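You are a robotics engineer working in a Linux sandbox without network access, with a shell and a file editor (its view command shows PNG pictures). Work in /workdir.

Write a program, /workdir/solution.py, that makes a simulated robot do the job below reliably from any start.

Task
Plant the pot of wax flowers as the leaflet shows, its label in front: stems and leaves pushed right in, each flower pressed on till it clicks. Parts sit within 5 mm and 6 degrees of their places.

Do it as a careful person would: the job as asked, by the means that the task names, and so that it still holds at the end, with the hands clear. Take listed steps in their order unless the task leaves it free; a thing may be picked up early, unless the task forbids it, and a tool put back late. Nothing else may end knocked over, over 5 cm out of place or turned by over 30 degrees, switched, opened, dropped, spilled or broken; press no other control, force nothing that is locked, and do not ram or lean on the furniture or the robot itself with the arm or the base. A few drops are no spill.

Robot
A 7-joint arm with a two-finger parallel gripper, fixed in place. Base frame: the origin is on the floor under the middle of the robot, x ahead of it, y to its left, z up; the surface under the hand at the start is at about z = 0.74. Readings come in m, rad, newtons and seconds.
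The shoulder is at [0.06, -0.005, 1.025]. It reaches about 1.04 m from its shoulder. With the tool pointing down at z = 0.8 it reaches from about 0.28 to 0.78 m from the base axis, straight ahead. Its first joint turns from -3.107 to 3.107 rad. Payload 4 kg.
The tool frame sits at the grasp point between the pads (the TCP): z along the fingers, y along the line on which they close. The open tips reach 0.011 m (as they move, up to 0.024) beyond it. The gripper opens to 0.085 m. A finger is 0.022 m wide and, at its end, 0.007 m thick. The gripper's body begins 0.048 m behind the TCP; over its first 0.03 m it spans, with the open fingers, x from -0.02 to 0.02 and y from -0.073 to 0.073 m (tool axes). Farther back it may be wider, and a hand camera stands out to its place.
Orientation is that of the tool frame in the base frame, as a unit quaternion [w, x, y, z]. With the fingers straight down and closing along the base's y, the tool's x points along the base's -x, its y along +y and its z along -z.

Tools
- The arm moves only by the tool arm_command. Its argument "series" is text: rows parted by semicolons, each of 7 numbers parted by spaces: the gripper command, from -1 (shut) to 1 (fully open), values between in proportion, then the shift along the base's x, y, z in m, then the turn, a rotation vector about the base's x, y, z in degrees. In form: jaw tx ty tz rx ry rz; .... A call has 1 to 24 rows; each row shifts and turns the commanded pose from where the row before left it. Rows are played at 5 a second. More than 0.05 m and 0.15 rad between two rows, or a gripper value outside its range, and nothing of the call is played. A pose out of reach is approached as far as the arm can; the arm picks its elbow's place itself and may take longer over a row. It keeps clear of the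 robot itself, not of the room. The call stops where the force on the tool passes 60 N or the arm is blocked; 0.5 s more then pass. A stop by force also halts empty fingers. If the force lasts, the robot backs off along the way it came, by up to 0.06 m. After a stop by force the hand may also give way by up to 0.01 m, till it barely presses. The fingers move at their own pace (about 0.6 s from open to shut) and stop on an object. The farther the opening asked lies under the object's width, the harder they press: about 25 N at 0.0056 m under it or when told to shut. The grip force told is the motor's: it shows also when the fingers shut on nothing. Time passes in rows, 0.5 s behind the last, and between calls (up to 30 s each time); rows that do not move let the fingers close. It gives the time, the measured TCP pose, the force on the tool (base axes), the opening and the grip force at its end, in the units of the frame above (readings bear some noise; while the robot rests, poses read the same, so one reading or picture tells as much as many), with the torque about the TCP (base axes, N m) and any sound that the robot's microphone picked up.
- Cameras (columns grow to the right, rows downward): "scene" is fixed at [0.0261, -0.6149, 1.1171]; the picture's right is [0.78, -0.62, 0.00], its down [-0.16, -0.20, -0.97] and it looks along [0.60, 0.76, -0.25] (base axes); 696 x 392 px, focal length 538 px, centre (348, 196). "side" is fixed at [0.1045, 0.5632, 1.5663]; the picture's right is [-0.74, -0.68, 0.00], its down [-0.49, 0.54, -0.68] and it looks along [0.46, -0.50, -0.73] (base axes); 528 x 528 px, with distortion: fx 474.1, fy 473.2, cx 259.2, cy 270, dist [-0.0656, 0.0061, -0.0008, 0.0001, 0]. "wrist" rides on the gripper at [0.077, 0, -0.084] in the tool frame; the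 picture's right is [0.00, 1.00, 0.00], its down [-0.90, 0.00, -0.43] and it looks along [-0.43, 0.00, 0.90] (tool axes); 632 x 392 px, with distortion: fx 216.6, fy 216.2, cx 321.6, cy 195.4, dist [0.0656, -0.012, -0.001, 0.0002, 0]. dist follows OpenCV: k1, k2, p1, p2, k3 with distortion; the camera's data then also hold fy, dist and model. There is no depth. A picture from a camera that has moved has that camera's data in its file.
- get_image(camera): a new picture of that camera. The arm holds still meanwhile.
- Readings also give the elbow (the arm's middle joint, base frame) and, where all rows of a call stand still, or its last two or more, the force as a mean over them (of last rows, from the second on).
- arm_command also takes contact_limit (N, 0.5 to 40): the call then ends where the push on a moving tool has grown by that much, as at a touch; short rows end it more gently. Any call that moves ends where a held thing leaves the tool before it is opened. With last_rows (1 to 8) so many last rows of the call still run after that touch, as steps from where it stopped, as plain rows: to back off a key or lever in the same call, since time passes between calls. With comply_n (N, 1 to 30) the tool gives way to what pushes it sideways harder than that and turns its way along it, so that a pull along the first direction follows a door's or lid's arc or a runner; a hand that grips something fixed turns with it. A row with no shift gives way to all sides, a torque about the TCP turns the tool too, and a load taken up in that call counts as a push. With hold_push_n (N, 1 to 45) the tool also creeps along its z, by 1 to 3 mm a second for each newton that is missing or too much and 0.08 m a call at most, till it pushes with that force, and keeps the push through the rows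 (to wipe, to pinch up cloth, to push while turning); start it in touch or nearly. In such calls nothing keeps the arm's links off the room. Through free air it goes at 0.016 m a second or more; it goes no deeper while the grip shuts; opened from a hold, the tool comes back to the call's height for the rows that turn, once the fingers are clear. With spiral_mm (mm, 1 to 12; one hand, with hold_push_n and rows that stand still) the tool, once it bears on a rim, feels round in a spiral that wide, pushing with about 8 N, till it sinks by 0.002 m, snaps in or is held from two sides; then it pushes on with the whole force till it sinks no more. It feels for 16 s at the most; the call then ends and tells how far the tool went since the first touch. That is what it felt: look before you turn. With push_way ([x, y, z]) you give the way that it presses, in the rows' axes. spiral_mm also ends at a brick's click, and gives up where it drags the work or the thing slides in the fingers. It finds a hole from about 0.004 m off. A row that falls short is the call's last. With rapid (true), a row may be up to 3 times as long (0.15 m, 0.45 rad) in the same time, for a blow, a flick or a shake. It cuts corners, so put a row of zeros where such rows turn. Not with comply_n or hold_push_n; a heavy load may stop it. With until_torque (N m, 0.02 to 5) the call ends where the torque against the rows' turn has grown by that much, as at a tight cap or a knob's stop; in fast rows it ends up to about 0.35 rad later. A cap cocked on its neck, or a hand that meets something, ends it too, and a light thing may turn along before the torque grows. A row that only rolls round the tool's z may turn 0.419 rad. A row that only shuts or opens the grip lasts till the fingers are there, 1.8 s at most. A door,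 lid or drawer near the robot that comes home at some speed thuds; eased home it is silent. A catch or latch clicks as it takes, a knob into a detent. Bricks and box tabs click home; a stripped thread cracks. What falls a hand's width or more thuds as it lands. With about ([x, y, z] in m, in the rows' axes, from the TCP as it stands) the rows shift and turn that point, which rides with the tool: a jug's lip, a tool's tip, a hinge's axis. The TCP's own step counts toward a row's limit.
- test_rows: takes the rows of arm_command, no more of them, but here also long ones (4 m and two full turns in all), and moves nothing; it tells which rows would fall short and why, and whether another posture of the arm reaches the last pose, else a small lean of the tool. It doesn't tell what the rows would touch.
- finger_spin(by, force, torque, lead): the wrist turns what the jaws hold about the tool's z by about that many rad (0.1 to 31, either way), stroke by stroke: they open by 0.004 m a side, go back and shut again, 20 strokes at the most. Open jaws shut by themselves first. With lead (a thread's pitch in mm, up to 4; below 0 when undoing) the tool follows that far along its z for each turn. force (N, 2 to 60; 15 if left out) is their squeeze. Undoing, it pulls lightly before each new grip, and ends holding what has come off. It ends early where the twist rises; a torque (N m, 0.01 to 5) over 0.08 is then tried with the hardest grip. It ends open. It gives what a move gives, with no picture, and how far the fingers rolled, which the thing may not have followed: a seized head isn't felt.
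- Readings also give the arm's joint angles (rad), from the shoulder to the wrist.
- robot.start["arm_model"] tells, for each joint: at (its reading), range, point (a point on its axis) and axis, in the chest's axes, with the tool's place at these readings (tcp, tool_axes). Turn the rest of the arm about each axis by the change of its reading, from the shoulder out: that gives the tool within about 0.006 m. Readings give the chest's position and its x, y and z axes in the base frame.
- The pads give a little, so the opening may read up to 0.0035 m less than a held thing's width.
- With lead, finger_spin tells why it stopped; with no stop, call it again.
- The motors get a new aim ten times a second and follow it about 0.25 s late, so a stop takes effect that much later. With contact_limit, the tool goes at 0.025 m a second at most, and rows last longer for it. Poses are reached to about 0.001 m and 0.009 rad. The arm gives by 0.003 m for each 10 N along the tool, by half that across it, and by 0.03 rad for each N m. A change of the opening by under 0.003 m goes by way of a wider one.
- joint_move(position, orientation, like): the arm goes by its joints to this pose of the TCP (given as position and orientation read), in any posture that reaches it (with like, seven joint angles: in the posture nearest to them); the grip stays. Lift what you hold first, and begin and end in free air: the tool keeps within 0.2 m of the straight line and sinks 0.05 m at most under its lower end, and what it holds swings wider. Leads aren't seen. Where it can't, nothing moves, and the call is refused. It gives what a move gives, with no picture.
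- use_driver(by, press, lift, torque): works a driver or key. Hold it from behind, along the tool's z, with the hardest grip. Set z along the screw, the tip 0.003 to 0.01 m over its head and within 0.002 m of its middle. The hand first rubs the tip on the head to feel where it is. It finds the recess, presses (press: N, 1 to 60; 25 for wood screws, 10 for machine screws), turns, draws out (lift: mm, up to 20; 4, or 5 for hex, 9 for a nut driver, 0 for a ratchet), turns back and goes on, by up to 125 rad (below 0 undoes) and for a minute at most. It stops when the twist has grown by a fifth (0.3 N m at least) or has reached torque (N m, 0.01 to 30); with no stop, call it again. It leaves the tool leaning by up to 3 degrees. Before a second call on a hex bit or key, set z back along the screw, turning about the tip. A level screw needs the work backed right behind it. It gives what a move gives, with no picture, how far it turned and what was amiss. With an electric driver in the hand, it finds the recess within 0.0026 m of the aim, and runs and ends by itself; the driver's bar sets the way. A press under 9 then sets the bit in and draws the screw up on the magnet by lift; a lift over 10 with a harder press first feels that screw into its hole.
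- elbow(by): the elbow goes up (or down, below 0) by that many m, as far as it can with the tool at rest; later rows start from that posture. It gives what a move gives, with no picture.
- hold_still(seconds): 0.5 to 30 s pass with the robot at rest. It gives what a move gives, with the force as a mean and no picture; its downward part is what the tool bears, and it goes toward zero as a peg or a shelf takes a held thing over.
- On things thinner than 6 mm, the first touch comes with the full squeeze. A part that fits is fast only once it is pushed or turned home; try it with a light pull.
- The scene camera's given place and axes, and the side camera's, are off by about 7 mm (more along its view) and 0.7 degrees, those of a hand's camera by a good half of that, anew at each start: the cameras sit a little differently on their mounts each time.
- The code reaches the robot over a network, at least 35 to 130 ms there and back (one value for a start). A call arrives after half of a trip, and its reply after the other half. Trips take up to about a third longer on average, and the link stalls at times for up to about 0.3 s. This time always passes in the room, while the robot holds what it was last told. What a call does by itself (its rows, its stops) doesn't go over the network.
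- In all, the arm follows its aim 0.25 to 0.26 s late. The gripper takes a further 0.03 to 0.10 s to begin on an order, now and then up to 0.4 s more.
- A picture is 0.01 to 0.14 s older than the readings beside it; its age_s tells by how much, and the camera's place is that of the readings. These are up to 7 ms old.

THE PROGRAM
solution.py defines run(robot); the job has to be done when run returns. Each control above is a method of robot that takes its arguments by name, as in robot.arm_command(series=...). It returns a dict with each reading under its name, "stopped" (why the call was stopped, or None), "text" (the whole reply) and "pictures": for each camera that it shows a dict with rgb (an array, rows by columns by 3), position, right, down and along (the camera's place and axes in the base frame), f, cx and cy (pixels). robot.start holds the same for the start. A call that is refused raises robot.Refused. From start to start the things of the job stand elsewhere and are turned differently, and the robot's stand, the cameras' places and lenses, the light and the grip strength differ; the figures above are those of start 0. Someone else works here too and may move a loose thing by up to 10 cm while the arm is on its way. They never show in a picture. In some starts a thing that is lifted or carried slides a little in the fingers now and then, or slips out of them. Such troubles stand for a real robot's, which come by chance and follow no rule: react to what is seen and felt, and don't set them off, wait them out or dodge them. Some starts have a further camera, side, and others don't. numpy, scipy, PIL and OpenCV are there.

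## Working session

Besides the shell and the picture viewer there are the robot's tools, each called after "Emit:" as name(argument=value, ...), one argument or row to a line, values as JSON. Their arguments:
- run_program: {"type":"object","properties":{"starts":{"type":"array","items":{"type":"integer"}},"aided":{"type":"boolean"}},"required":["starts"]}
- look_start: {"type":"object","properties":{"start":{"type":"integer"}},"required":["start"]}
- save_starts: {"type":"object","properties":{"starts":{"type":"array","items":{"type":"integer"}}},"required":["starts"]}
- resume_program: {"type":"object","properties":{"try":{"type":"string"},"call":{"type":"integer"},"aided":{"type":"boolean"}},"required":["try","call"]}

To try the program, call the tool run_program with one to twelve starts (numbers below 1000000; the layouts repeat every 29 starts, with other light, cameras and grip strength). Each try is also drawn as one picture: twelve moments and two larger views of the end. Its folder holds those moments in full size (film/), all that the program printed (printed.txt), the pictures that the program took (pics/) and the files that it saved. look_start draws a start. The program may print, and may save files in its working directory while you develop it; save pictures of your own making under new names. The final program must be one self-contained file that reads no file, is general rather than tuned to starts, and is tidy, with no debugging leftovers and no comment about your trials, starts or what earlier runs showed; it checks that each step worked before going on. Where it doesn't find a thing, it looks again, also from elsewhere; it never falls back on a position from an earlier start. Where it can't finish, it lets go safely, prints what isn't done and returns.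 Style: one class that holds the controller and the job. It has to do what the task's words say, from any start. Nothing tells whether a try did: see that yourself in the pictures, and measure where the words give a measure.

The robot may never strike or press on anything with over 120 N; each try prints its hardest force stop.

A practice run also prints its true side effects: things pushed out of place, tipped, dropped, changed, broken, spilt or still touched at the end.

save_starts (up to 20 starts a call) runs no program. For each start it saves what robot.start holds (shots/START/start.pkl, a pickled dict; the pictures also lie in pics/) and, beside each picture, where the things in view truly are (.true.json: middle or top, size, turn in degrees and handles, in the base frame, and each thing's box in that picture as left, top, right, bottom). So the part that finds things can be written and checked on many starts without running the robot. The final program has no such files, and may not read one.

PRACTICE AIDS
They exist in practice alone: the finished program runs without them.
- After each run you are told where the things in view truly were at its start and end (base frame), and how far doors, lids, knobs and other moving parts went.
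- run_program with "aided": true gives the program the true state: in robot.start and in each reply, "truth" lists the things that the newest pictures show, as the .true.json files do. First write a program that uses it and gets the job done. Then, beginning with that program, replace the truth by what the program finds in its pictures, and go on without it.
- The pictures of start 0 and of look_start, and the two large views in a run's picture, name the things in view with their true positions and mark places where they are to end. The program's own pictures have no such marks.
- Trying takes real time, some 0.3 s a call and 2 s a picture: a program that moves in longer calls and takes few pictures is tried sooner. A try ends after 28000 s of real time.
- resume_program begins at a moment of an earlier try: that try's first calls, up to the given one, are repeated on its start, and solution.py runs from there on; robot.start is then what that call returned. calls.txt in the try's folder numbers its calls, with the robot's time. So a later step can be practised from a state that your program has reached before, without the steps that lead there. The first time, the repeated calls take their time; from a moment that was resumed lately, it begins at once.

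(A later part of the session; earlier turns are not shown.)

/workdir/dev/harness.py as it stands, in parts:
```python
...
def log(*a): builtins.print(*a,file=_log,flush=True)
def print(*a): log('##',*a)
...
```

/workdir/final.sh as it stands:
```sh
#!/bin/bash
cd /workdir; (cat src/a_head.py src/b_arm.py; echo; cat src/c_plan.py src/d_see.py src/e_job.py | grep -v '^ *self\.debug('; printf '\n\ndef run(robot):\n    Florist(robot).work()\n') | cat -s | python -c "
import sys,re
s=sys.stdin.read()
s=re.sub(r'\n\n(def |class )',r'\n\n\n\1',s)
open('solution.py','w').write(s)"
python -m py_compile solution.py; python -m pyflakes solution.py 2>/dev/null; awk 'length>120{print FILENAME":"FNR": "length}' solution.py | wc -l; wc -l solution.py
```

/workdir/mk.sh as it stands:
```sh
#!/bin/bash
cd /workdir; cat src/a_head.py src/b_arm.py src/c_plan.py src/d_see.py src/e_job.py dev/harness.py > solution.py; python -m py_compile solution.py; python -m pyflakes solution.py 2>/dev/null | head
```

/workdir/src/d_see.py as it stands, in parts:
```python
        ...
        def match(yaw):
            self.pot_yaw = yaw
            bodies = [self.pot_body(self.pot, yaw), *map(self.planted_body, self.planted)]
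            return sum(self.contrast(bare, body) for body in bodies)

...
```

```bash
cd /workdir && sed -n '20,162p' runs/041_start2021/log.txt | grep -v "^    pot\|drift\|leaflet\|holder\|head False" | cut -c1-125
```

```text
   t131 c78 p30 ['heard: thud']
   t132 c79 p30 ['heard: thud']
## Setback: the long stem is not in the hand.
   t134 c80 p30
 found 12 True t176 c108 p42 12 views
  pot fit [0.6 0.1 -0.3] -0.2 [0.88 0.86 0.9  0.91] [4.3 2.2 10.9 -0.6 5.0 3.6] t201 c116 p46
    label [0.43]
long stem t205 c118 p47 lean 50 at 0.143 skew 0 room 3.0 cost 2.9
    tracked [-0.6 0.3 -0.5] tilt 89/89 yaw 178 0.96 moved 1.7 t219 c123 p48
    tracked [-0.6 -0.1 -0.5] tilt 89/89 yaw 178 0.96 moved 0.3 t220 c125 p49
    tracked [-1.0 0.3 -0.8] tilt 89/89 yaw 178 0.93 moved 0.5 t224 c129 p50
    hold 0.45 slide 0 swing -17 [0. 6. 0.]
    inhand !![20.5 -0.2 -17.7] tilt 89/65 yaw 140 w 0.0133 TRUE DRIFT [-21.2 2.8 16.6] -24
    hold 0.39 slide 0 swing -17 [-0.1  3.9 -0.1]
    inhand !![38.4 -0.3 -25.0] tilt 0/40 w 0.0132 TRUE DRIFT [-39.1 2.9 23.9] 38
  fit centre room 60.0 cost 0.0
    hold 0.39 slide 0 swing -17 [-0.1  5.  -0.1]
    inhand !![38.2 0.2 -25.9] tilt 0/40 w 0.0132 TRUE DRIFT [-39.0 2.4 24.9] 38
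    hold 0.39 slide 0 swing -17 [-0.1  3.3 -0.1]
    inhand !![37.6 0.4 -25.5] tilt 0/40 w 0.0132 TRUE DRIFT [-38.4 2.3 24.4] 38
  press 3 [-0.4 0.1 36.7] [0.5 -0.3 -3.4] [-0.2, -0.3, -0.6] False
  press 8 [0.5 -0.3 -3.4] [-1.2 0.4 -10.6] [1.0, 0.3, 0.2] False
## Setback: the long stem did not meet the bottom of its socket.
   t246 c147 p55
  set down [0.579 0.348 0.745] [-0.83 -0.56  0.  ] t247 c148 p55
  refused joint_move it found no way there; nothing moved
  !! posture off [ 0.5694  0.1797  0.      2.2722  1.3859 -0.0372 -1.342 ] [ 0.469  0.183 -0.105  2.271  1.182 -0.026 -1.126]
  press 2 [0.1 0.1 18.8] [-0.1 0.7 2.6] [0.7, 0.6, 1.3] True
  press 4 [-0.1 0.7 2.6] [0.1 0.6 2.3] [-0.8, -0.7, 0.8] True
  press 6 [0.1 0.6 2.3] [0.1 0.9 3.5] [-0.6, 0.1, 1.0] True
  inspected long stem True [1.1 -0.3 0.0] tilt 89/89 yaw 178 0.98 3 t306 c175 p58
long stem t306 c175 p58 lean 50 at 0.143 skew 0 room 22.6 cost 0.7
    tracked [-0.1 0.4 -0.1] tilt 89/89 yaw 178 0.97 moved 1.0 t315 c180 p59
    tracked [-0.1 0.4 -0.1] tilt 89/89 yaw 178 0.98 moved 0.3 t316 c182 p60
    tracked [0.3 0.5 0.2] tilt 89/89 yaw 178 0.96 moved 0.6 t319 c185 p61
    hold 0.94 slide 1 swing -1 [-1.2 -0.1  1.5]
    inhand [0.1 0.2 0.7] tilt 88/88 yaw 178 w 0.0129 
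!! DROP long stem from pot [-0.    0.07  0.24] t332 c192 p63
   t333 c193 p63 ['heard: thud, thud']
## Setback: the long stem is not in the hand.
   t335 c195 p63
 found 12 True t373 c223 p75 12 views
  pot fit [0.6 0.0 -0.5] -0.0 [0.92 0.86 0.86 0.91] [4.2 1.9 11.2 -1.2 4.5 3.7] t400 c232 p79
    label [0.44]
  inspected long stem False [0.5 -1.1 0.5] tilt 87/87 yaw 2 0.96 3 t429 c244 p83
long stem t429 c244 p83 lean 75 at 0.064 skew 0 room 5.1 cost 3.5
    tracked [0.6 -0.7 0.5] tilt 87/87 yaw 2 0.96 moved 2.0 t436 c248 p84
    tracked [0.7 -0.6 0.2] tilt 87/87 yaw 2 0.97 moved 1.0 t437 c250 p85
    tracked [0.4 -0.4 -0.5] tilt 86/87 yaw 2 0.94 moved 0.8 t440 c254 p86
  set down [0.578 0.349 0.745] [-0.83 -0.56 -0.  ] t443 c257 p87
  press 2 [-0.7 -0.3 19.5] [-0.1 -0.6 14.2] [-0.1, -1.0, 0.5] True
  press 4 [-0.1 -0.6 14.2] [-0.1 -0.7 14.2] [-0.7, 0.1, 0.2] True
  press 6 [-0.1 -0.7 14.2] [-0.1 -0.5 14.2] [-0.7, -0.2, 0.7] True
  inspected long stem True [0.9 -0.4 0.0] tilt 89/89 yaw 1 0.96 3 t479 c274 p90
long stem t479 c274 p90 lean 50 at 0.143 skew 0 room 23.4 cost 0.7
    tracked [0.1 0.2 0.1] tilt 89/89 yaw 1 0.97 moved 0.7 t488 c279 p91
    tracked [0.2 0.3 0.2] tilt 89/89 yaw 1 0.98 moved 0.2 t490 c281 p92
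    tracked [-0.1 0.4 -0.1] tilt 89/89 yaw 1 0.96 moved 0.5 t492 c284 p93
    hold 0.94 slide 1 swing -1 [-1.3 -0.4  1.5]
    inhand [0.0 1.0 0.1] tilt 88/88 yaw 1 w 0.0129 
!! DROP long stem from pot [-0.01  0.04  0.25] t506 c291 p95
   t507 c292 p95 ['heard: thud, thud']
## Setback: the long stem is not in the hand.
   t509 c294 p95
 found 12 True t550 c323 p107 12 views
  pot fit [0.6 -0.0 -0.4] -0.2 [0.9  0.85 0.9  0.93] [4.3 1.9 11.1 -1.4 4.3 3.9] t575 c332 p111
    label [0.46]
long stem t579 c334 p112 lean 105 at 0.143 skew 20 room 6.2 cost 2.7
    tracked [-0.2 0.4 0.1] tilt 89/89 yaw 164 0.96 moved 0.8 t596 c339 p113
    tracked [-0.5 0.3 0.2] tilt 89/89 yaw 164 0.97 moved 0.3 t597 c341 p114
    tracked [-0.5 0.3 0.1] tilt 89/89 yaw 164 0.00 moved 0.0 t601 c345 p115
## Setback: the long stem is not in the hand.
   t604 c348 p116
  !! stop t604 c349 p116 stopped in row 2: the held thing left the tool; the commanded pose is now the measured one
 found 12 True t647 c378 p128 12 views
  pot fit [0.6 -0.0 -0.9] -0.3 [0.88 0.86 0.85 0.91] [4.2 1.6 11.6 -1.7 4.4 4.1] t670 c387 p132
    label [0.43]
long stem t674 c389 p133 lean 90 at 0.143 skew 0 room 10.4 cost 1.2
    tracked [0.0 -0.3 -0.0] tilt 89/89 yaw 1 0.95 moved 0.8 t691 c394 p134
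    tracked [-0.2 0.0 0.0] tilt 89/89 yaw 1 0.96 moved 0.3 t693 c396 p135
    tracked [0.2 0.2 -0.0] tilt 89/89 yaw 1 0.92 moved 0.4 t695 c399 p136
  set down [0.579 0.348 0.745] [-0.83 -0.56 -0.  ] t698 c402 p137
  press 2 [0.4 1.0 20.5] [-0.7 0.5 1.4] [-0.3, 0.1, 0.4] True
  inspected long stem True [0.2 -0.5 0.0] tilt 89/89 yaw 1 0.98 3 t734 c417 p140
long stem t734 c417 p140 lean 50 at 0.143 skew 0 room 23.2 cost 0.7
    tracked [-0.2 0.1 -0.2] tilt 89/89 yaw 1 0.97 moved 0.5 t743 c422 p141
    tracked [0.1 0.2 0.1] tilt 89/89 yaw 1 0.96 moved 0.5 t744 c424 p142
    tracked [-0.1 0.5 -0.1] tilt 89/89 yaw 1 0.96 moved 0.3 t747 c427 p143
    hold 0.94 slide 1 swing -1 [-0.9 -0.2  1.2]
    inhand [-0.6 0.1 0.9] tilt 88/88 yaw 0 w 0.0129 
  !! stop t752 c432 p145 the held thing left the tool; the commanded pose is now the measured one
   t752 c432 p145 ['heard: thud']
## Setback: the long stem is not in the hand.
   t752 c432 p145
 found 12 True t787 c459 p157 12 views
  pot fit [0.5 -0.1 -0.6] -0.2 [0.88 0.87 0.89 0.89] [4.3 1.8 11.3 -0.9 4.5 3.4] t810 c467 p161
    label [0.48]
long stem t814 c469 p162 lean 50 at 0.143 skew 0 room 21.0 cost 0.6
    tracked [0.4 0.8 0.3] tilt 89/89 yaw 1 0.97 moved 0.9 t821 c473 p163
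    tracked [0.5 1.1 0.4] tilt 89/89 yaw 1 0.96 moved 0.3 t822 c475 p164
    tracked [0.3 1.0 0.3] tilt 89/89 yaw 1 0.94 moved 0.2 t826 c479 p165
    hold 0.93 slide 1 swing -1 [-1.1  0.8  0.7]
    inhand [-0.7 0.2 0.1] tilt 88/89 yaw 0 w 0.013 
!! DROP long stem from pot [-0.    0.11  0.24] t837 c486 p167
   t838 c487 p167 ['heard: thud']
## Setback: the long stem is not in the hand.
   t840 c489 p167
 found 12 True t878 c517 p179 12 views
    long stem False [0.666 0.104 0.773] !![-7.6 30.1 1.9] tilt 87/87 yaw 16
  pot fit [0.5 -0.1 -0.6] -0.2 [0.9  0.87 0.88 0.9 ] [4.3 1.8 11.3 -0.7 4.7 3.7] t902 c526 p183
    label [0.56]
  inspected long stem False !![-8.0 29.4 1.7] tilt 87/87 yaw 16 0.83 3 t931 c540 p187
long stem t931 c540 p187 lean 75 at 0.029 skew 0 room 4.1 cost 4.3
    tracked !![-29.2 0.2 -7.3] tilt 86/87 yaw 16 0.90 moved 0.6 t936 c544 p188
    tracked !![-29.8 0.0 -7.3] tilt 86/87 yaw 16 0.92 moved 0.9 t938 c547 p189
    tracked !![-29.5 0.2 -7.5] tilt 86/87 yaw 16 0.91 moved 0.3 t940 c550 p190
  set down [0.579 0.348 0.745] [-0.83 -0.56 -0.  ] t943 c553 p191
  press 2 [0.1 -0.1 19.8] [1.1 -0.2 13.8] [-0.5, 0.2, 0.6] True
  press 4 [1.1 -0.2 13.8] [0.3 -0.2 13.6] [-0.2, 0.2, 0.3] True
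  press 6 [0.3 -0.2 13.6] [0.4 -0.2 13.6] [0.0, -0.5, 0.1] True
## Not done: long stem (centre); medium stem (back left); medium stem (back right); short stem (front left); short stem (fron
END t963 c563 p191
```

```bash
cd /workdir && python - <<'E'
import glob,re
from collections import Counter
C=Counter(); low=[]
for f in sorted(glob.glob('runs/0[34]*/log.txt')):
    L=open(f).read().split('\n'); kind=None
    for i,l in enumerate(L):
        m=re.match(r'(\w+ stem|leaf|\w+ head) t\d',l)
        if m: kind=m.group(1)
        m=re.match(r'    hold ([\d.]+) slide',l)
        if m and L[i+1].startswith('    inhand'):
            v=float(m.group(1)); C[(kind.split()[-1],int(v*10))]+=1
            if v<0.6: low.append((f[5:18],kind,v,L[i+1][11:90]))
print(sorted(C.items()))
for x in low: print(x)
E
```

```text
[(('leaf', 0), 27), (('leaf', 1), 2), (('leaf', 2), 3), (('leaf', 3), 2), (('leaf', 4), 2), (('leaf', 5), 7), (('leaf', 6), 12), (('leaf', 7), 17), (('leaf', 8), 54), (('leaf', 9), 57), (('stem', 3), 3), (('stem', 4), 4), (('stem', 5), 3), (('stem', 6), 8), (('stem', 7), 19), (('stem', 8), 199), (('stem', 9), 578)]
('034_start20/l', 'short stem', 0.4, '[-0.4 -0.2 0.0] tilt 14/13 w 0.0127 ')
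('036_start10/l', 'leaf', 0.49, '[-1.0 -0.5 -1.6] tilt 25/25 w 0.0059 ')
('036_start21/l', 'short stem', 0.43, '[-0.1 -0.3 0.1] tilt 14/13 w 0.0129 ')
('036_start21/l', 'short stem', 0.5, '[-0.1 -0.3 -0.2] tilt 15/13 w 0.0129 ')
('036_start21/l', 'leaf', 0.0, '[-1.7 -0.5 -1.1] tilt 25/28 w 0.0059 ')
('036_start21/l', 'leaf', 0.0, '[-1.5 -0.9 -0.1] tilt 25/28 w 0.0059 ')
('036_start21/l', 'leaf', 0.0, '[-0.9 -0.6 -0.6] tilt 25/28 w 0.0059 ')
('036_start21/l', 'leaf', 0.0, '[-1.5 -0.8 -0.4] tilt 25/28 w 0.0059 ')
('036_start21/l', 'leaf', 0.0, '[-2.1 0.1 -1.5] tilt 25/28 w 0.0059 ')
('036_start21/l', 'leaf', 0.0, '[-1.1 -0.7 -0.7] tilt 24/25 w 0.0059 ')
('036_start21/l', 'leaf', 0.0, '[-1.0 0.0 -0.8] tilt 25/26 w 0.0059 ')
('036_start21/l', 'leaf', 0.0, '[-1.1 -0.8 -0.1] tilt 25/26 w 0.0059 ')
('036_start21/l', 'leaf', 0.0, '[-1.5 0.1 -0.2] tilt 25/26 w 0.0059 ')
('036_start23/l', 'short stem', 0.44, '[-1.1 -0.0 0.6] tilt 14/13 w 0.013 ')
('036_start23/l', 'leaf', 0.29, '[-0.7 -0.3 -1.2] tilt 25/25 w 0.0062 ')
('036_start24/l', 'leaf', 0.0, '[-1.2 -1.0 -1.0] tilt 25/26 w 0.0059 ')
('036_start24/l', 'leaf', 0.5, '[-0.7 -0.7 -0.2] tilt 25/26 w 0.0059 ')
('036_start24/l', 'leaf', 0.44, '[-1.9 -0.1 -2.6] tilt 25/26 w 0.006 ')
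('036_start25/l', 'leaf', 0.31, '[-1.7 0.8 -2.7] tilt 25/27 w 0.006 ')
('036_start26/l', 'short stem', 0.58, '[0.2 0.2 0.3] tilt 14/12 w 0.0127 ')
('036_start26/l', 'leaf', 0.28, '[-0.8 0.8 -1.8] tilt 25/27 w 0.0058 ')
('036_start27/l', 'leaf', 0.58, '[-1.2 -0.4 -1.7] tilt 25/26 w 0.0063 ')
('036_start27/l', 'leaf', 0.0, '[-0.6 -0.3 -1.9] tilt 25/24 w 0.0059 ')
('036_start27/l', 'leaf', 0.0, '[-1.5 -0.7 -1.9] tilt 25/24 w 0.0059 ')
('036_start27/l', 'leaf', 0.0, '[-0.7 0.0 -1.7] tilt 25/24 w 0.0059 ')
('039_start1019', 'leaf', 0.28, '[-0.8 1.5 -2.2] tilt 25/26 w 0.0061 ')
('039_start1019', 'leaf', 0.39, '[-0.9 0.3 -1.4] tilt 25/25 w 0.0061 ')
('040_start2011', 'leaf', 0.0, '[-0.3 -0.4 -2.0] tilt 25/25 w 0.0061 ')
('040_start2011', 'leaf', 0.0, '[-0.6 -0.8 -1.7] tilt 25/25 w 0.0061 ')
('040_start2011', 'leaf', 0.55, '[-0.3 0.3 -1.4] tilt 25/24 w 0.0059 ')
('040_start2012', 'leaf', 0.16, '[-0.4 0.3 -0.1] tilt 25/26 w 0.0061 ')
('040_start2012', 'leaf', 0.0, '[-0.2 0.2 0.0] tilt 25/26 w 0.0061 ')
('040_start2013', 'leaf', 0.0, '[0.4 -0.4 -0.2] tilt 25/24 w 0.006 ')
('040_start2013', 'leaf', 0.5, '[-0.6 -0.4 -0.6] tilt 25/24 w 0.006 ')
('040_start2013', 'leaf', 0.0, '[-0.1 -0.0 -0.3] tilt 25/24 w 0.006 ')
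('040_start2015', 'leaf', 0.0, '[-0.6 -0.1 -0.6] tilt 25/25 w 0.006 ')
('040_start2015', 'leaf', 0.0, '[-0.1 0.4 -0.3] tilt 25/25 w 0.006 ')
('040_start2015', 'leaf', 0.1, '[-1.4 1.2 -1.5] tilt 25/25 w 0.0059 ')
('040_start2015', 'leaf', 0.5, '[-0.6 0.5 -1.5] tilt 25/25 w 0.0059 ')
('040_start2015', 'leaf', 0.0, '[-0.8 0.2 -1.8] tilt 25/25 w 0.0059 ')
('041_start2017', 'leaf', 0.5, '[-0.8 0.3 -1.2] tilt 25/24 w 0.006 ')
('041_start2017', 'leaf', 0.0, '[-0.2 -0.3 -1.2] tilt 25/24 w 0.006 ')
('041_start2017', 'leaf', 0.0, '[-1.3 -0.2 -1.3] tilt 25/26 w 0.006 ')
('041_start2017', 'leaf', 0.0, '[-1.2 -0.0 -1.5] tilt 25/26 w 0.006 ')
('041_start2017', 'leaf', 0.0, '[-1.3 0.1 -1.7] tilt 25/26 w 0.006 ')
('041_start2019', 'short stem', 0.54, '[0.1 0.6 0.3] tilt 14/13 w 0.0126 ')
('041_start2019', 'leaf', 0.5, '[-0.1 0.3 1.3] tilt 25/23 w 0.0059 TRUE DRIFT [-0.4 -0.1 -2.3] -2')
('041_start2019', 'leaf', 0.0, '[-0.6 0.3 1.5] tilt 25/23 w 0.0059 TRUE DRIFT [0.0 -0.1 -2.4] -2')
('041_start2019', 'leaf', 0.0, '[-0.6 0.3 0.3] tilt 25/24 w 0.0059 ')
('041_start2021', 'long stem', 0.45, '!![20.5 -0.2 -17.7] tilt 89/65 yaw 140 w 0.0133 TRUE DRIFT [-21.2 2.8 16.6] -24')
('041_start2021', 'long stem', 0.39, '!![38.4 -0.3 -25.0] tilt 0/40 w 0.0132 TRUE DRIFT [-39.1 2.9 23.9] 38')
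('041_start2021', 'long stem', 0.39, '!![38.2 0.2 -25.9] tilt 0/40 w 0.0132 TRUE DRIFT [-39.0 2.4 24.9] 38')
('041_start2021', 'long stem', 0.39, '!![37.6 0.4 -25.5] tilt 0/40 w 0.0132 TRUE DRIFT [-38.4 2.3 24.4] 38')
```

```bash
cd /workdir && ./final.sh && cat > dev/lint.py <<'E'
import ast,builtins,symtable,sys
src=open('/workdir/solution.py').read(); tree=ast.parse(src)
top=symtable.symtable(src,'s','exec'); G={s.get_name() for s in top.get_symbols() if s.is_assigned() or s.is_imported() or s.is_namespace()}
loads=[n.id for n in ast.walk(tree) if isinstance(n,ast.Name) and isinstance(n.ctx,ast.Load)]
def walk(t):
    for s in t.get_symbols():
        if s.is_global() and s.is_referenced() and s.get_name() not in G and not hasattr(builtins,s.get_name()): print('undefined',t.get_name(),s.get_name())
    for c in t.get_children(): walk(c)
walk(top)
print('unused globals',[g for g in G if g not in loads])
for f in ast.walk(tree):
    if isinstance(f,ast.FunctionDef):
        L={n.id for n in ast.walk(f) if isinstance(n,ast.Name) and isinstance(n.ctx,ast.Load)}
        S={n.id for n in ast.walk(f) if isinstance(n,ast.Name) and isinstance(n.ctx,ast.Store)}|{a.arg for a in f.args.args}
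        if S-L-{'_','self'}: print('unused in',f.name,S-L-{'_','self'})
A=[n.attr for n in ast.walk(tree) if isinstance(n,ast.Attribute) and isinstance(n.ctx,ast.Load)]
cls=[c for c in tree.body if isinstance(c,ast.ClassDef) and c.name=='Florist'][0]
M={f.name for f in cls.body if isinstance(f,ast.FunctionDef)}
print('unused methods',[m for m in M if m not in A])
St={n.attr for n in ast.walk(tree) if isinstance(n,ast.Attribute) and isinstance(n.ctx,ast.Store)}
print('stored never read',[a for a in St if a not in A])
print('self attrs unknown',{n.attr for n in ast.walk(tree) if isinstance(n,ast.Attribute) and isinstance(n.value,ast.Name) and n.value.id=='self'}-M-St)
E
python dev/lint.py; awk 'length>120{print FNR": "$0}' solution.py; grep -n "debug\|truth\|open(" solution.py
```

```text
0
1861 solution.py
unused globals []
unused methods ['__init__']
stored never read []
self attrs unknown set()
```

```bash
cd /workdir && cp solution.py dev/final_045.py
```

```text
(no output)
```

Emit:
run_program(
  starts=[1025,1026,1027,1028,1029,1030,1031,1032,1033,1034,1035,1036],
)

```text
start 1025: the program ran to its end; ended at 1419 s after 887 calls; force stops 0; side effects: none; picture: runs/045_start1025/film.png
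truly, at the start (base frame, m): clay flower pot middle [0.706, 0.124, 0.777], turned 14.0 degrees; short stem middle [0.566, 0.355, 0.789], turned -67.0 degrees; short stem middle [0.585, 0.309, 0.789], turned -67.0 degrees; medium stem middle [0.608, 0.4, 0.806], turned -67.0 degrees; medium stem middle [0.627, 0.354, 0.806], turned -67.0 degrees; long stem middle [0.59, 0.447, 0.824], turned -67.0 degrees; leaf pick middle [0.68, 0.279, 0.745], turned 134.0 degrees; leaf pick middle [0.519, 0.062, 0.745], turned 89.0 degrees; pink peony head middle [0.547, -0.297, 0.755], turned 68.0 degrees; blue blossom head middle [0.803, -0.237, 0.752], turned -56.0 degrees; orange succulent head middle [0.756, -0.096, 0.755], turned 177.0 degrees; white daisy head middle [0.722, -0.013, 0.75], turned -146.0 degrees; red rose head middle [0.671, -0.164, 0.759], turned -28.0 degrees; stem holder middle [0.592, 0.366, 0.756], turned -67.0 degrees
truly, at the end (base frame, m): clay flower pot middle [0.689, 0.12, 0.777], turned -82.0 degrees; short stem middle [0.67, 0.095, 0.824], turned -161.0 degrees; short stem middle [0.663, 0.14, 0.824], turned -50.0 degrees; medium stem middle [0.719, 0.098, 0.841], turned -94.0 degrees; medium stem middle [0.712, 0.15, 0.841], turned -116.0 degrees; long stem middle [0.689, 0.12, 0.86], turned -84.0 degrees; leaf pick middle [0.682, 0.175, 0.838], turned -83.0 degrees; leaf pick middle [0.696, 0.066, 0.838], turned -82.0 degrees; pink peony head middle [0.652, 0.148, 0.875], turned 130.0 degrees; blue blossom head middle [0.662, 0.083, 0.871], turned -19.0 degrees; orange succulent head middle [0.723, 0.165, 0.908], turned 175.0 degrees; white daisy head middle [0.732, 0.087, 0.903], turned 80.0 degrees; red rose head middle [0.689,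 0.12, 0.951], turned -29.0 degrees; flower pot leaflet middle [0.969, 0.11, 0.873], turned -90.0 degrees; stem holder middle [0.592, 0.366, 0.756], turned -67.0 degrees
Setback: the white head is not where it was.
Setback: the leaf is not in the hand.
Setback: the leaf is not in the hand.
The pot is planted.

start 1026: the program ran to its end; ended at 1203 s after 788 calls; force stops 0; side effects: none; picture: runs/045_start1026/film.png
truly, at the start (base frame, m): clay flower pot middle [0.65, 0.01, 0.777], turned -90.0 degrees; short stem middle [0.671, 0.26, 0.789], turned -85.0 degrees; short stem middle [0.676, 0.21, 0.789], turned -85.0 degrees; medium stem middle [0.725, 0.29, 0.806], turned -85.0 degrees; medium stem middle [0.729, 0.24, 0.806], turned -85.0 degrees; long stem middle [0.722, 0.341, 0.824], turned -85.0 degrees; leaf pick middle [0.529, 0.133, 0.745], turned -24.0 degrees; leaf pick middle [0.697, 0.114, 0.745], turned -90.0 degrees; pink peony head middle [0.465, -0.203, 0.755], turned -95.0 degrees; blue blossom head middle [0.466, -0.045, 0.752], turned 162.0 degrees; orange succulent head middle [0.507, -0.298, 0.755], turned -115.0 degrees; white daisy head middle [0.651, -0.158, 0.75], turned -32.0 degrees; red rose head middle [0.66, -0.344, 0.759], turned 14.0 degrees
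truly, at the end (base frame, m): clay flower pot middle [0.65, 0.01, 0.777], turned -90.0 degrees; short stem middle [0.627, -0.013, 0.824], turned -147.0 degrees; short stem middle [0.627, 0.033, 0.824], turned -100.0 degrees; medium stem middle [0.676, -0.016, 0.841], turned -115.0 degrees; medium stem middle [0.676, 0.036, 0.841], turned -150.0 degrees; long stem middle [0.652, 0.01, 0.86], turned -133.0 degrees; leaf pick middle [0.65, -0.045, 0.838], turned 91.0 degrees; leaf pick middle [0.65, 0.065, 0.838], turned -90.0 degrees; pink peony head middle [0.617, 0.044, 0.875], turned -40.0 degrees; blue blossom head middle [0.617, -0.022, 0.872], turned 133.0 degrees; orange succulent head middle [0.69, 0.05, 0.908], turned -94.0 degrees; white daisy head middle [0.688, -0.029, 0.903], turned 96.0 degrees; red rose head middle [0.654, 0.01, 0.951], turned 63.0 degrees; flower pot leaflet middle [0.906, -0.025, 0.873], turned -91.0 degrees; stem holder middle [0.699, 0.263, 0.756], turned -85.0 degrees
Setback: the orange head has slid in the fingers.
Setback: the leaf is not in the hand.
Setback: the leaf is not where it was.
The pot is planted.

start 1027: the program ran to its end; ended at 1087 s after 747 calls; force stops 0; side effects: none; picture: runs/045_start1027/film.png
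truly, at the start (base frame, m): clay flower pot middle [0.596, 0.144, 0.777], turned -178.0 degrees; short stem middle [0.582, 0.345, 0.789], turned -90.0 degrees; short stem middle [0.582, 0.295, 0.789], turned -90.0 degrees; medium stem middle [0.638, 0.37, 0.806], turned -90.0 degrees; medium stem middle [0.638, 0.32, 0.806], turned -90.0 degrees; long stem middle [0.64, 0.421, 0.824], turned -90.0 degrees; leaf pick middle [0.431, 0.324, 0.745], turned -173.0 degrees; leaf pick middle [0.582, 0.524, 0.745], turned 57.0 degrees; pink peony head middle [0.66, 0.005, 0.755], turned 18.0 degrees; blue blossom head middle [0.706, 0.13, 0.752], turned 76.0 degrees; orange succulent head middle [0.446, 0.096, 0.755], turned 167.0 degrees; white daisy head middle [0.434, -0.225, 0.75], turned -125.0 degrees; red rose head middle [0.713, -0.115, 0.759], turned 33.0 degrees
truly, at the end (base frame, m): clay flower pot middle [0.602, 0.146, 0.777], turned -73.0 degrees; short stem middle [0.586, 0.118, 0.824], turned -161.0 degrees; short stem middle [0.573, 0.161, 0.824], turned -46.0 degrees; medium stem middle [0.634, 0.129, 0.841], turned -103.0 degrees; medium stem middle [0.619, 0.179, 0.841], turned -105.0 degrees; long stem middle [0.602, 0.146, 0.86], turned -86.0 degrees; leaf pick middle [0.585, 0.199, 0.838], turned -72.0 degrees; leaf pick middle [0.618, 0.093, 0.838], turned 108.0 degrees; pink peony head middle [0.56, 0.168, 0.875], turned 30.0 degrees; blue blossom head middle [0.58, 0.107, 0.872], turned 137.0 degrees; orange succulent head middle [0.628, 0.196, 0.908], turned 113.0 degrees; white daisy head middle [0.65, 0.12, 0.903], turned 146.0 degrees; red rose head middle [0.603, 0.145, 0.951], turned 54.0 degrees; flower pot leaflet middle [0.869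, 0.11, 0.873], turned -90.0 degrees; stem holder middle [0.609, 0.345, 0.756], turned -90.0 degrees
Setback: the white head is not in the hand.
The pot is planted.

start 1028: the program ran to its end; ended at 1015 s after 704 calls; force stops 0; side effects: none; picture: runs/045_start1028/film.png
truly, at the start (base frame, m): clay flower pot middle [0.63, 0.232, 0.777], turned 10.0 degrees; short stem middle [0.493, 0.425, 0.789], turned -92.0 degrees; short stem middle [0.491, 0.375, 0.789], turned -92.0 degrees; medium stem middle [0.55, 0.448, 0.806], turned -92.0 degrees; medium stem middle [0.548, 0.398, 0.806], turned -92.0 degrees; long stem middle [0.553, 0.498, 0.824], turned -92.0 degrees; leaf pick middle [0.666, 0.374, 0.745], turned -72.0 degrees; leaf pick middle [0.699, 0.526, 0.745], turned -20.0 degrees; pink peony head middle [0.431, -0.155, 0.755], turned -136.0 degrees; blue blossom head middle [0.56, 0.049, 0.752], turned 159.0 degrees; orange succulent head middle [0.664, -0.019, 0.755], turned 59.0 degrees; white daisy head middle [0.452, 0.207, 0.75], turned -7.0 degrees; red rose head middle [0.575, -0.095, 0.759], turned -45.0 degrees; stem holder middle [0.521, 0.424, 0.756], turned -92.0 degrees
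truly, at the end (base frame, m): clay flower pot middle [0.635, 0.243, 0.777], turned -65.0 degrees; short stem middle [0.625, 0.213, 0.824], turned -167.0 degrees; short stem middle [0.605, 0.254, 0.824], turned -96.0 degrees; medium stem middle [0.67, 0.231, 0.841], turned -99.0 degrees; medium stem middle [0.648, 0.278, 0.841], turned -145.0 degrees; long stem middle [0.637, 0.244, 0.86], turned -83.0 degrees; leaf pick middle [0.659, 0.193, 0.838], turned -64.0 degrees; leaf pick middle [0.612, 0.293, 0.838], turned 114.0 degrees; pink peony head middle [0.591, 0.259, 0.875], turned -49.0 degrees; blue blossom head middle [0.62, 0.201, 0.872], turned 139.0 degrees; orange succulent head middle [0.654, 0.297, 0.908], turned 70.0 degrees; white daisy head middle [0.687, 0.224, 0.903], turned 84.0 degrees; red rose head middle [0.641, 0.245, 0.951], turned -46.0 degrees; flower pot leaflet middle [0.869, 0.21, 0.873], turned -90.0 degrees; stem holder middle [0.521, 0.424, 0.756], turned -92.0 degrees
Setback: the leaf is not in the hand.
The pot is planted.

start 1029: the program ran to its end; ended at 977 s after 668 calls; force stops 0; side effects: none; picture: runs/045_start1029/film.png
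truly, at the start (base frame, m): clay flower pot middle [0.622, -0.133, 0.777], turned -115.0 degrees; short stem middle [0.535, 0.189, 0.789], turned -103.0 degrees; short stem middle [0.524, 0.14, 0.789], turned -103.0 degrees; medium stem middle [0.596, 0.2, 0.806], turned -103.0 degrees; medium stem middle [0.584, 0.152, 0.806], turned -103.0 degrees; long stem middle [0.609, 0.249, 0.824], turned -103.0 degrees; leaf pick middle [0.718, 0.273, 0.745], turned -2.0 degrees; leaf pick middle [0.54, -0.02, 0.745], turned -34.0 degrees; pink peony head middle [0.379, -0.345, 0.755], turned -113.0 degrees; blue blossom head middle [0.564, -0.284, 0.752], turned -156.0 degrees; orange succulent head middle [0.673, -0.461, 0.755], turned 140.0 degrees; white daisy head middle [0.663, -0.361, 0.75], turned -122.0 degrees; red rose head middle [0.474, -0.098, 0.759], turned -174.0 degrees; stem holder middle [0.563, 0.182, 0.756], turned -103.0 degrees; flower pot leaflet middle [0.83, -0.068, 0.873], turned -89.0 degrees
truly, at the end (base frame, m): clay flower pot middle [0.628, -0.133, 0.777], turned -103.0 degrees; short stem middle [0.601, -0.15, 0.824], turned 155.0 degrees; short stem middle [0.611, -0.106, 0.824], turned -93.0 degrees; medium stem middle [0.648, -0.164, 0.841], turned -107.0 degrees; medium stem middle [0.659, -0.113, 0.841], turned -155.0 degrees; long stem middle [0.63, -0.133, 0.86], turned -113.0 degrees; leaf pick middle [0.616, -0.187, 0.838], turned 74.0 degrees; leaf pick middle [0.64, -0.079, 0.838], turned -104.0 degrees; pink peony head middle [0.603, -0.093, 0.875], turned -63.0 degrees; blue blossom head middle [0.588, -0.158, 0.871], turned -108.0 degrees; orange succulent head middle [0.675, -0.103, 0.908], turned -171.0 degrees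; white daisy head middle [0.658, -0.179, 0.903], turned -74.0 degrees; red rose head middle [0.633, -0.134, 0.951], turned 147.0 degrees; flower pot leaflet middle [0.83, -0.068, 0.873], turned -89.0 degrees
Setback: the blue head is not where it was.
The pot is planted.

start 1030: the program ran to its end; ended at 1046 s after 679 calls; force stops 0; side effects: none; picture: runs/045_start1030/film.png
truly, at the start (base frame, m): clay flower pot middle [0.599, 0.103, 0.777], turned -79.0 degrees; short stem middle [0.606, 0.34, 0.789], turned -121.0 degrees; short stem middle [0.581, 0.297, 0.789], turned -121.0 degrees; medium stem middle [0.667, 0.333, 0.806], turned -121.0 degrees; medium stem middle [0.641, 0.29, 0.806], turned -121.0 degrees; long stem middle [0.694, 0.375, 0.824], turned -121.0 degrees; leaf pick middle [0.64, 0.154, 0.745], turned -130.0 degrees; leaf pick middle [0.485, 0.043, 0.745], turned -171.0 degrees; pink peony head middle [0.475, -0.13, 0.755], turned 173.0 degrees; blue blossom head middle [0.592, -0.139, 0.752], turned 49.0 degrees; orange succulent head middle [0.645, -0.287, 0.755], turned 9.0 degrees; white daisy head middle [0.622, -0.015, 0.75], turned 33.0 degrees; red rose head middle [0.675, -0.156, 0.759], turned -115.0 degrees
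truly, at the end (base frame, m): clay flower pot middle [0.601, 0.099, 0.777], turned -83.0 degrees; short stem middle [0.581, 0.073, 0.824], turned 175.0 degrees; short stem middle [0.575, 0.119, 0.824], turned -118.0 degrees; medium stem middle [0.63, 0.076, 0.841], turned -100.0 degrees; medium stem middle [0.623, 0.128, 0.841], turned -139.0 degrees; long stem middle [0.599, 0.098, 0.86], turned -111.0 degrees; leaf pick middle [0.594, 0.154, 0.838], turned 97.0 degrees; leaf pick middle [0.607, 0.044, 0.838], turned -81.0 degrees; pink peony head middle [0.564, 0.128, 0.875], turned -144.0 degrees; blue blossom head middle [0.573, 0.062, 0.872], turned 18.0 degrees; orange succulent head middle [0.635, 0.144, 0.908], turned -2.0 degrees; white daisy head middle [0.644, 0.066, 0.903], turned 15.0 degrees; red rose head middle [0.597, 0.097, 0.951], turned -95.0 degrees; flower pot leaflet middle [0.865, 0.049, 0.873], turned -91.0 degrees; stem holder middle [0.63, 0.325, 0.756], turned -121.0 degrees
The pot is planted.

start 1031: the program ran to its end; ended at 948 s after 638 calls; force stops 0; side effects: none; picture: runs/045_start1031/film.png
truly, at the start (base frame, m): clay flower pot middle [0.625, 0.154, 0.777], turned 14.0 degrees; short stem middle [0.534, 0.389, 0.789], turned -106.0 degrees; short stem middle [0.52, 0.341, 0.789], turned -106.0 degrees; medium stem middle [0.594, 0.398, 0.806], turned -106.0 degrees; medium stem middle [0.581, 0.349, 0.806], turned -106.0 degrees; long stem middle [0.61, 0.446, 0.824], turned -106.0 degrees; leaf pick middle [0.592, -0.057, 0.745], turned -57.0 degrees; leaf pick middle [0.485, 0.184, 0.745], turned -134.0 degrees; pink peony head middle [0.462, 0.037, 0.755], turned -113.0 degrees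; blue blossom head middle [0.441, -0.295, 0.752], turned -39.0 degrees; orange succulent head middle [0.344, -0.01, 0.755], turned 125.0 degrees; white daisy head middle [0.717, -0.092, 0.75], turned -85.0 degrees; red rose head middle [0.565, -0.189, 0.759], turned 30.0 degrees; stem holder middle [0.56, 0.381, 0.756], turned -106.0 degrees
truly, at the end (base frame, m): clay flower pot middle [0.666, 0.204, 0.777], turned -73.0 degrees; short stem middle [0.651, 0.176, 0.824], turned 175.0 degrees; short stem middle [0.638, 0.22, 0.824], turned -107.0 degrees; medium stem middle [0.699, 0.187, 0.841], turned -129.0 degrees; medium stem middle [0.684, 0.237, 0.841], turned -128.0 degrees; long stem middle [0.668, 0.205, 0.86], turned -126.0 degrees; leaf pick middle [0.681, 0.152, 0.838], turned -75.0 degrees; leaf pick middle [0.65, 0.257, 0.838], turned 106.0 degrees; pink peony head middle [0.625, 0.227, 0.875], turned -55.0 degrees; blue blossom head middle [0.645, 0.164, 0.871], turned -29.0 degrees; orange succulent head middle [0.693, 0.254, 0.908], turned 63.0 degrees; white daisy head middle [0.715, 0.179, 0.903], turned -47.0 degrees; red rose head middle [0.67, 0.207, 0.951], turned 120.0 degrees; flower pot leaflet middle [0.869, 0.11, 0.873], turned -90.0 degrees; stem holder middle [0.56, 0.381, 0.756], turned -106.0 degrees
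Setback: the pot is not where it was.
The pot is planted.

start 1032: the program ran to its end; ended at 910 s after 638 calls; force stops 0; side effects: none; picture: runs/045_start1032/film.png
truly, at the start (base frame, m): clay flower pot middle [0.628, 0.125, 0.777], turned -70.0 degrees; short stem middle [0.539, 0.439, 0.789], turned -110.0 degrees; short stem middle [0.521, 0.392, 0.789], turned -110.0 degrees; medium stem middle [0.6, 0.443, 0.806], turned -110.0 degrees; medium stem middle [0.582, 0.396, 0.806], turned -110.0 degrees; long stem middle [0.619, 0.49, 0.824], turned -110.0 degrees; leaf pick middle [0.708, 0.31, 0.745], turned -174.0 degrees; leaf pick middle [0.447, 0.144, 0.745], turned 172.0 degrees; pink peony head middle [0.472, -0.065, 0.755], turned -76.0 degrees; blue blossom head middle [0.719, -0.016, 0.752], turned 59.0 degrees; orange succulent head middle [0.438, -0.246, 0.755], turned -22.0 degrees; white daisy head middle [0.547, -0.116, 0.75], turned 9.0 degrees; red rose head middle [0.783, -0.091, 0.759], turned 149.0 degrees
truly, at the end (base frame, m): clay flower pot middle [0.63, 0.126, 0.777], turned -76.0 degrees; short stem middle [0.613, 0.099, 0.824], turned 160.0 degrees; short stem middle [0.602, 0.143, 0.824], turned -111.0 degrees; medium stem middle [0.661, 0.107, 0.841], turned -110.0 degrees; medium stem middle [0.649, 0.158, 0.841], turned -138.0 degrees; long stem middle [0.631, 0.128, 0.86], turned -110.0 degrees; leaf pick middle [0.643, 0.073, 0.838], turned 103.0 degrees; leaf pick middle [0.616, 0.18, 0.839], turned -76.0 degrees; pink peony head middle [0.589, 0.151, 0.875], turned -26.0 degrees; blue blossom head middle [0.607, 0.087, 0.872], turned 8.0 degrees; orange succulent head middle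 [0.659, 0.175, 0.908], turned -19.0 degrees; white daisy head middle [0.676, 0.098, 0.903], turned 79.0 degrees; red rose head middle [0.633, 0.131, 0.951], turned -171.0 degrees; flower pot leaflet middle [0.866, 0.226, 0.873], turned -90.0 degrees
The pot is planted.

start 1033: the program ran to its end; ended at 1031 s after 676 calls; force stops 0; side effects: none; picture: runs/045_start1033/film.png
truly, at the start (base frame, m): clay flower pot middle [0.643, -0.188, 0.777], turned -178.0 degrees; short stem middle [0.632, -0.005, 0.789], turned -90.0 degrees; short stem middle [0.632, -0.055, 0.789], turned -90.0 degrees; medium stem middle [0.688, 0.02, 0.806], turned -90.0 degrees; medium stem middle [0.688, -0.03, 0.806], turned -90.0 degrees; long stem middle [0.69, 0.071, 0.824], turned -90.0 degrees; leaf pick middle [0.632, 0.145, 0.745], turned -85.0 degrees; leaf pick middle [0.528, -0.097, 0.745], turned 177.0 degrees; pink peony head middle [0.511, -0.31, 0.755], turned -33.0 degrees; blue blossom head middle [0.533, -0.424, 0.752], turned -50.0 degrees; orange succulent head middle [0.698, -0.611, 0.755], turned -74.0 degrees; white daisy head middle [0.515, -0.526, 0.75], turned -86.0 degrees; red rose head middle [0.639, -0.312, 0.759], turned -84.0 degrees; stem holder middle [0.66, -0.005, 0.756], turned -90.0 degrees
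truly, at the end (base frame, m): clay flower pot middle [0.653, -0.193, 0.777], turned -112.0 degrees; short stem middle [0.623, -0.205, 0.824], turned -169.0 degrees; short stem middle [0.64, -0.163, 0.824], turned -91.0 degrees; medium stem middle [0.687, -0.178, 0.841], turned -88.0 degrees; medium stem middle [0.667, -0.227, 0.841], turned -103.0 degrees; long stem middle [0.651, -0.193, 0.86], turned -80.0 degrees; leaf pick middle [0.632, -0.244, 0.838], turned -114.0 degrees; leaf pick middle [0.674, -0.141, 0.838], turned 68.0 degrees; pink peony head middle [0.634, -0.149, 0.875], turned -3.0 degrees; blue blossom head middle [0.61, -0.211, 0.871], turned -69.0 degrees; orange succulent head middle [0.705, -0.171, 0.908], turned -25.0 degrees; white daisy head middle [0.674, -0.243, 0.903], turned -33.0 degrees; red rose head middle [0.648, -0.194, 0.951], turned -74.0 degrees; flower pot leaflet middle [0.858, -0.24, 0.873], turned -86.0 degrees; stem holder middle [0.66, -0.005, 0.756], turned -90.0 degrees
Setback: there is no room for the hand.
The pot is planted.

start 1034: the program ran to its end; ended at 1003 s after 685 calls; force stops 0; side effects: none; picture: runs/045_start1034/film.png
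truly, at the start (base frame, m): clay flower pot middle [0.608, 0.069, 0.777], turned 87.0 degrees; short stem middle [0.558, 0.265, 0.789], turned -71.0 degrees; short stem middle [0.574, 0.217, 0.789], turned -71.0 degrees; medium stem middle [0.604, 0.306, 0.806], turned -71.0 degrees; medium stem middle [0.619, 0.259, 0.806], turned -71.0 degrees; long stem middle [0.589, 0.355, 0.824], turned -71.0 degrees; leaf pick middle [0.73, 0.169, 0.745], turned 20.0 degrees; leaf pick middle [0.408, 0.148, 0.745], turned 23.0 degrees; pink peony head middle [0.66, -0.199, 0.755], turned 170.0 degrees; blue blossom head middle [0.473, -0.069, 0.752], turned 31.0 degrees; orange succulent head middle [0.386, -0.056, 0.755], turned 4.0 degrees; white daisy head middle [0.578, -0.055, 0.75], turned 9.0 degrees; red rose head middle [0.612, -0.279, 0.759], turned 114.0 degrees; stem holder middle [0.585, 0.274, 0.756], turned -71.0 degrees
truly, at the end (base frame, m): clay flower pot middle [0.672, 0.015, 0.777], turned -88.0 degrees; short stem middle [0.65, -0.008, 0.824], turned -169.0 degrees; short stem middle [0.648, 0.037, 0.824], turned -64.0 degrees; medium stem middle [0.699, -0.01, 0.841], turned -101.0 degrees; medium stem middle [0.697, 0.042, 0.841], turned -112.0 degrees; long stem middle [0.672, 0.017, 0.86], turned -95.0 degrees; leaf pick middle [0.674, -0.039, 0.838], turned 92.0 degrees; leaf pick middle [0.67, 0.071, 0.838], turned -87.0 degrees; pink peony head middle [0.638, 0.047, 0.875], turned -171.0 degrees; blue blossom head middle [0.641, -0.018, 0.872], turned 53.0 degrees; orange succulent head middle [0.71, 0.057, 0.908], turned -25.0 degrees; white daisy head middle [0.713, -0.022, 0.903], turned -101.0 degrees; red rose head middle [0.673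, 0.019, 0.951], turned 143.0 degrees; flower pot leaflet middle [0.869, 0.06, 0.873], turned -90.0 degrees; stem holder middle [0.585, 0.274, 0.756], turned -72.0 degrees
Setback: the pot is not where it was.
The pot is planted.

start 1035: the program ran to its end; ended at 1041 s after 692 calls; force stops 0; side effects: none; picture: runs/045_start1035/film.png
truly, at the start (base frame, m): clay flower pot middle [0.625, 0.042, 0.777], turned -170.0 degrees; short stem middle [0.633, 0.246, 0.789], turned -87.0 degrees; short stem middle [0.636, 0.197, 0.789], turned -87.0 degrees; medium stem middle [0.688, 0.274, 0.806], turned -87.0 degrees; medium stem middle [0.691, 0.224, 0.806], turned -87.0 degrees; long stem middle [0.688, 0.325, 0.824], turned -87.0 degrees; leaf pick middle [0.731, -0.13, 0.745], turned -41.0 degrees; leaf pick middle [0.496, 0.15, 0.745], turned -149.0 degrees; pink peony head middle [0.498, -0.237, 0.755], turned -132.0 degrees; blue blossom head middle [0.586, -0.23, 0.752], turned -24.0 degrees; orange succulent head middle [0.567, -0.114, 0.755], turned 136.0 degrees; white daisy head middle [0.439, -0.343, 0.75], turned 29.0 degrees; red rose head middle [0.649, -0.127, 0.759], turned -4.0 degrees; stem holder middle [0.661, 0.248, 0.756], turned -87.0 degrees
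truly, at the end (base frame, m): clay flower pot middle [0.634, 0.041, 0.777], turned -83.0 degrees; short stem middle [0.614, 0.016, 0.824], turned -140.0 degrees; short stem middle [0.609, 0.061, 0.824], turned -48.0 degrees; medium stem middle [0.663, 0.018, 0.841], turned 154.0 degrees; medium stem middle [0.657, 0.07, 0.841], turned -114.0 degrees; long stem middle [0.635, 0.04, 0.86], turned -98.0 degrees; leaf pick middle [0.639, -0.014, 0.838], turned -85.0 degrees; leaf pick middle [0.628, 0.096, 0.838], turned 97.0 degrees; pink peony head middle [0.597, 0.07, 0.875], turned -88.0 degrees; blue blossom head middle [0.604, 0.005, 0.871], turned -147.0 degrees; orange succulent head middle [0.669, 0.085, 0.908], turned 159.0 degrees; white daisy head middle [0.677, 0.006, 0.903], turned -170.0 degrees; red rose head middle [0.637, 0.04, 0.951], turned 7.0 degrees; flower pot leaflet middle [0.869, 0.01, 0.873], turned -90.0 degrees; stem holder middle [0.661, 0.248, 0.756], turned -87.0 degrees
Setback: the blue head has slid in the fingers.
Setback: the blue head is not in the hand.
The pot is planted.

start 1036: the program ran to its end; ended at 1013 s after 693 calls; force stops 0; side effects: none; picture: runs/045_start1036/film.png
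truly, at the start (base frame, m): clay flower pot middle [0.603, 0.056, 0.777], turned -175.0 degrees; short stem middle [0.569, 0.368, 0.789], turned -122.0 degrees; short stem middle [0.542, 0.326, 0.789], turned -122.0 degrees; medium stem middle [0.629, 0.359, 0.806], turned -122.0 degrees; medium stem middle [0.602, 0.317, 0.806], turned -122.0 degrees; long stem middle [0.658, 0.401, 0.824], turned -122.0 degrees; leaf pick middle [0.499, 0.337, 0.745], turned -41.0 degrees; leaf pick middle [0.474, 0.14, 0.745], turned -146.0 degrees; pink peony head middle [0.712, -0.082, 0.755], turned 144.0 degrees; blue blossom head middle [0.71, 0.068, 0.752], turned 176.0 degrees; orange succulent head middle [0.584, 0.189, 0.755], turned -17.0 degrees; white daisy head middle [0.592, -0.068, 0.75], turned -50.0 degrees; red rose head middle [0.487, -0.262, 0.759], turned -71.0 degrees; dried moss pack middle [0.86, -0.33, 0.785], turned -95.0 degrees
truly, at the end (base frame, m): clay flower pot middle [0.611, 0.057, 0.777], turned -82.0 degrees; short stem middle [0.592, 0.032, 0.824], turned 154.0 degrees; short stem middle [0.585, 0.077, 0.824], turned -156.0 degrees; medium stem middle [0.641, 0.035, 0.841], turned -94.0 degrees; medium stem middle [0.633, 0.087, 0.841], turned -102.0 degrees; long stem middle [0.611, 0.057, 0.86], turned -132.0 degrees; leaf pick middle [0.619, 0.003, 0.838], turned -84.0 degrees; leaf pick middle [0.603, 0.112, 0.838], turned 96.0 degrees; pink peony head middle [0.574, 0.085, 0.875], turned 153.0 degrees; blue blossom head middle [0.583, 0.02, 0.871], turned -136.0 degrees; orange succulent head middle [0.645, 0.103, 0.908], turned 14.0 degrees; white daisy head middle [0.655, 0.024, 0.903], turned 120.0 degrees; red rose head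 middle [0.611, 0.057, 0.951], turned -31.0 degrees; flower pot leaflet middle [0.869, 0.11, 0.873], turned -90.0 degrees
Setback: the pink head was not seen from close by.
The pot is planted.
```

View /workdir/runs/045_start1025/film.png

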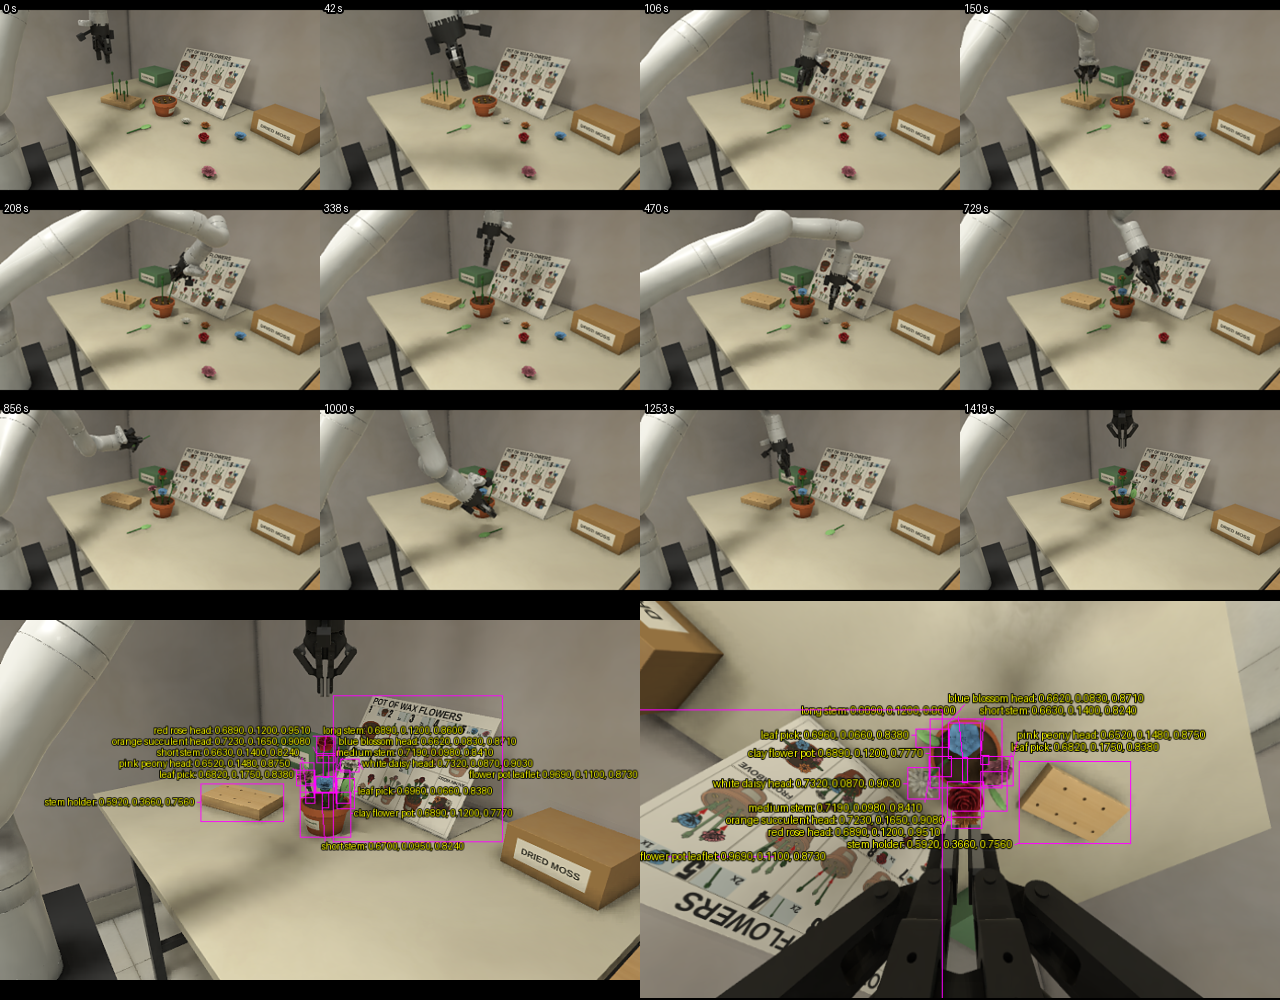

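```bash
cd /workdir; ls runs/045_start1025; cat runs/045_start1025/printed.txt; for r in 1025 1026 1028; do echo == $r; grep -v "^[0-9]* [0-9.]* s [a-z_]*$" runs/045_start$r/calls.txt | grep -v "as was asked" | head; done
```

```text
calls.txt
film
film.png
pics
printed.txt
solution.py
Setback: the white head is not where it was.
Setback: the leaf is not in the hand.
Setback: the leaf is not in the hand.
The pot is planted.
== 1025
== 1026
== 1028
```

```bash
cd /workdir && ./mk.sh
```

```text
(no output)
```

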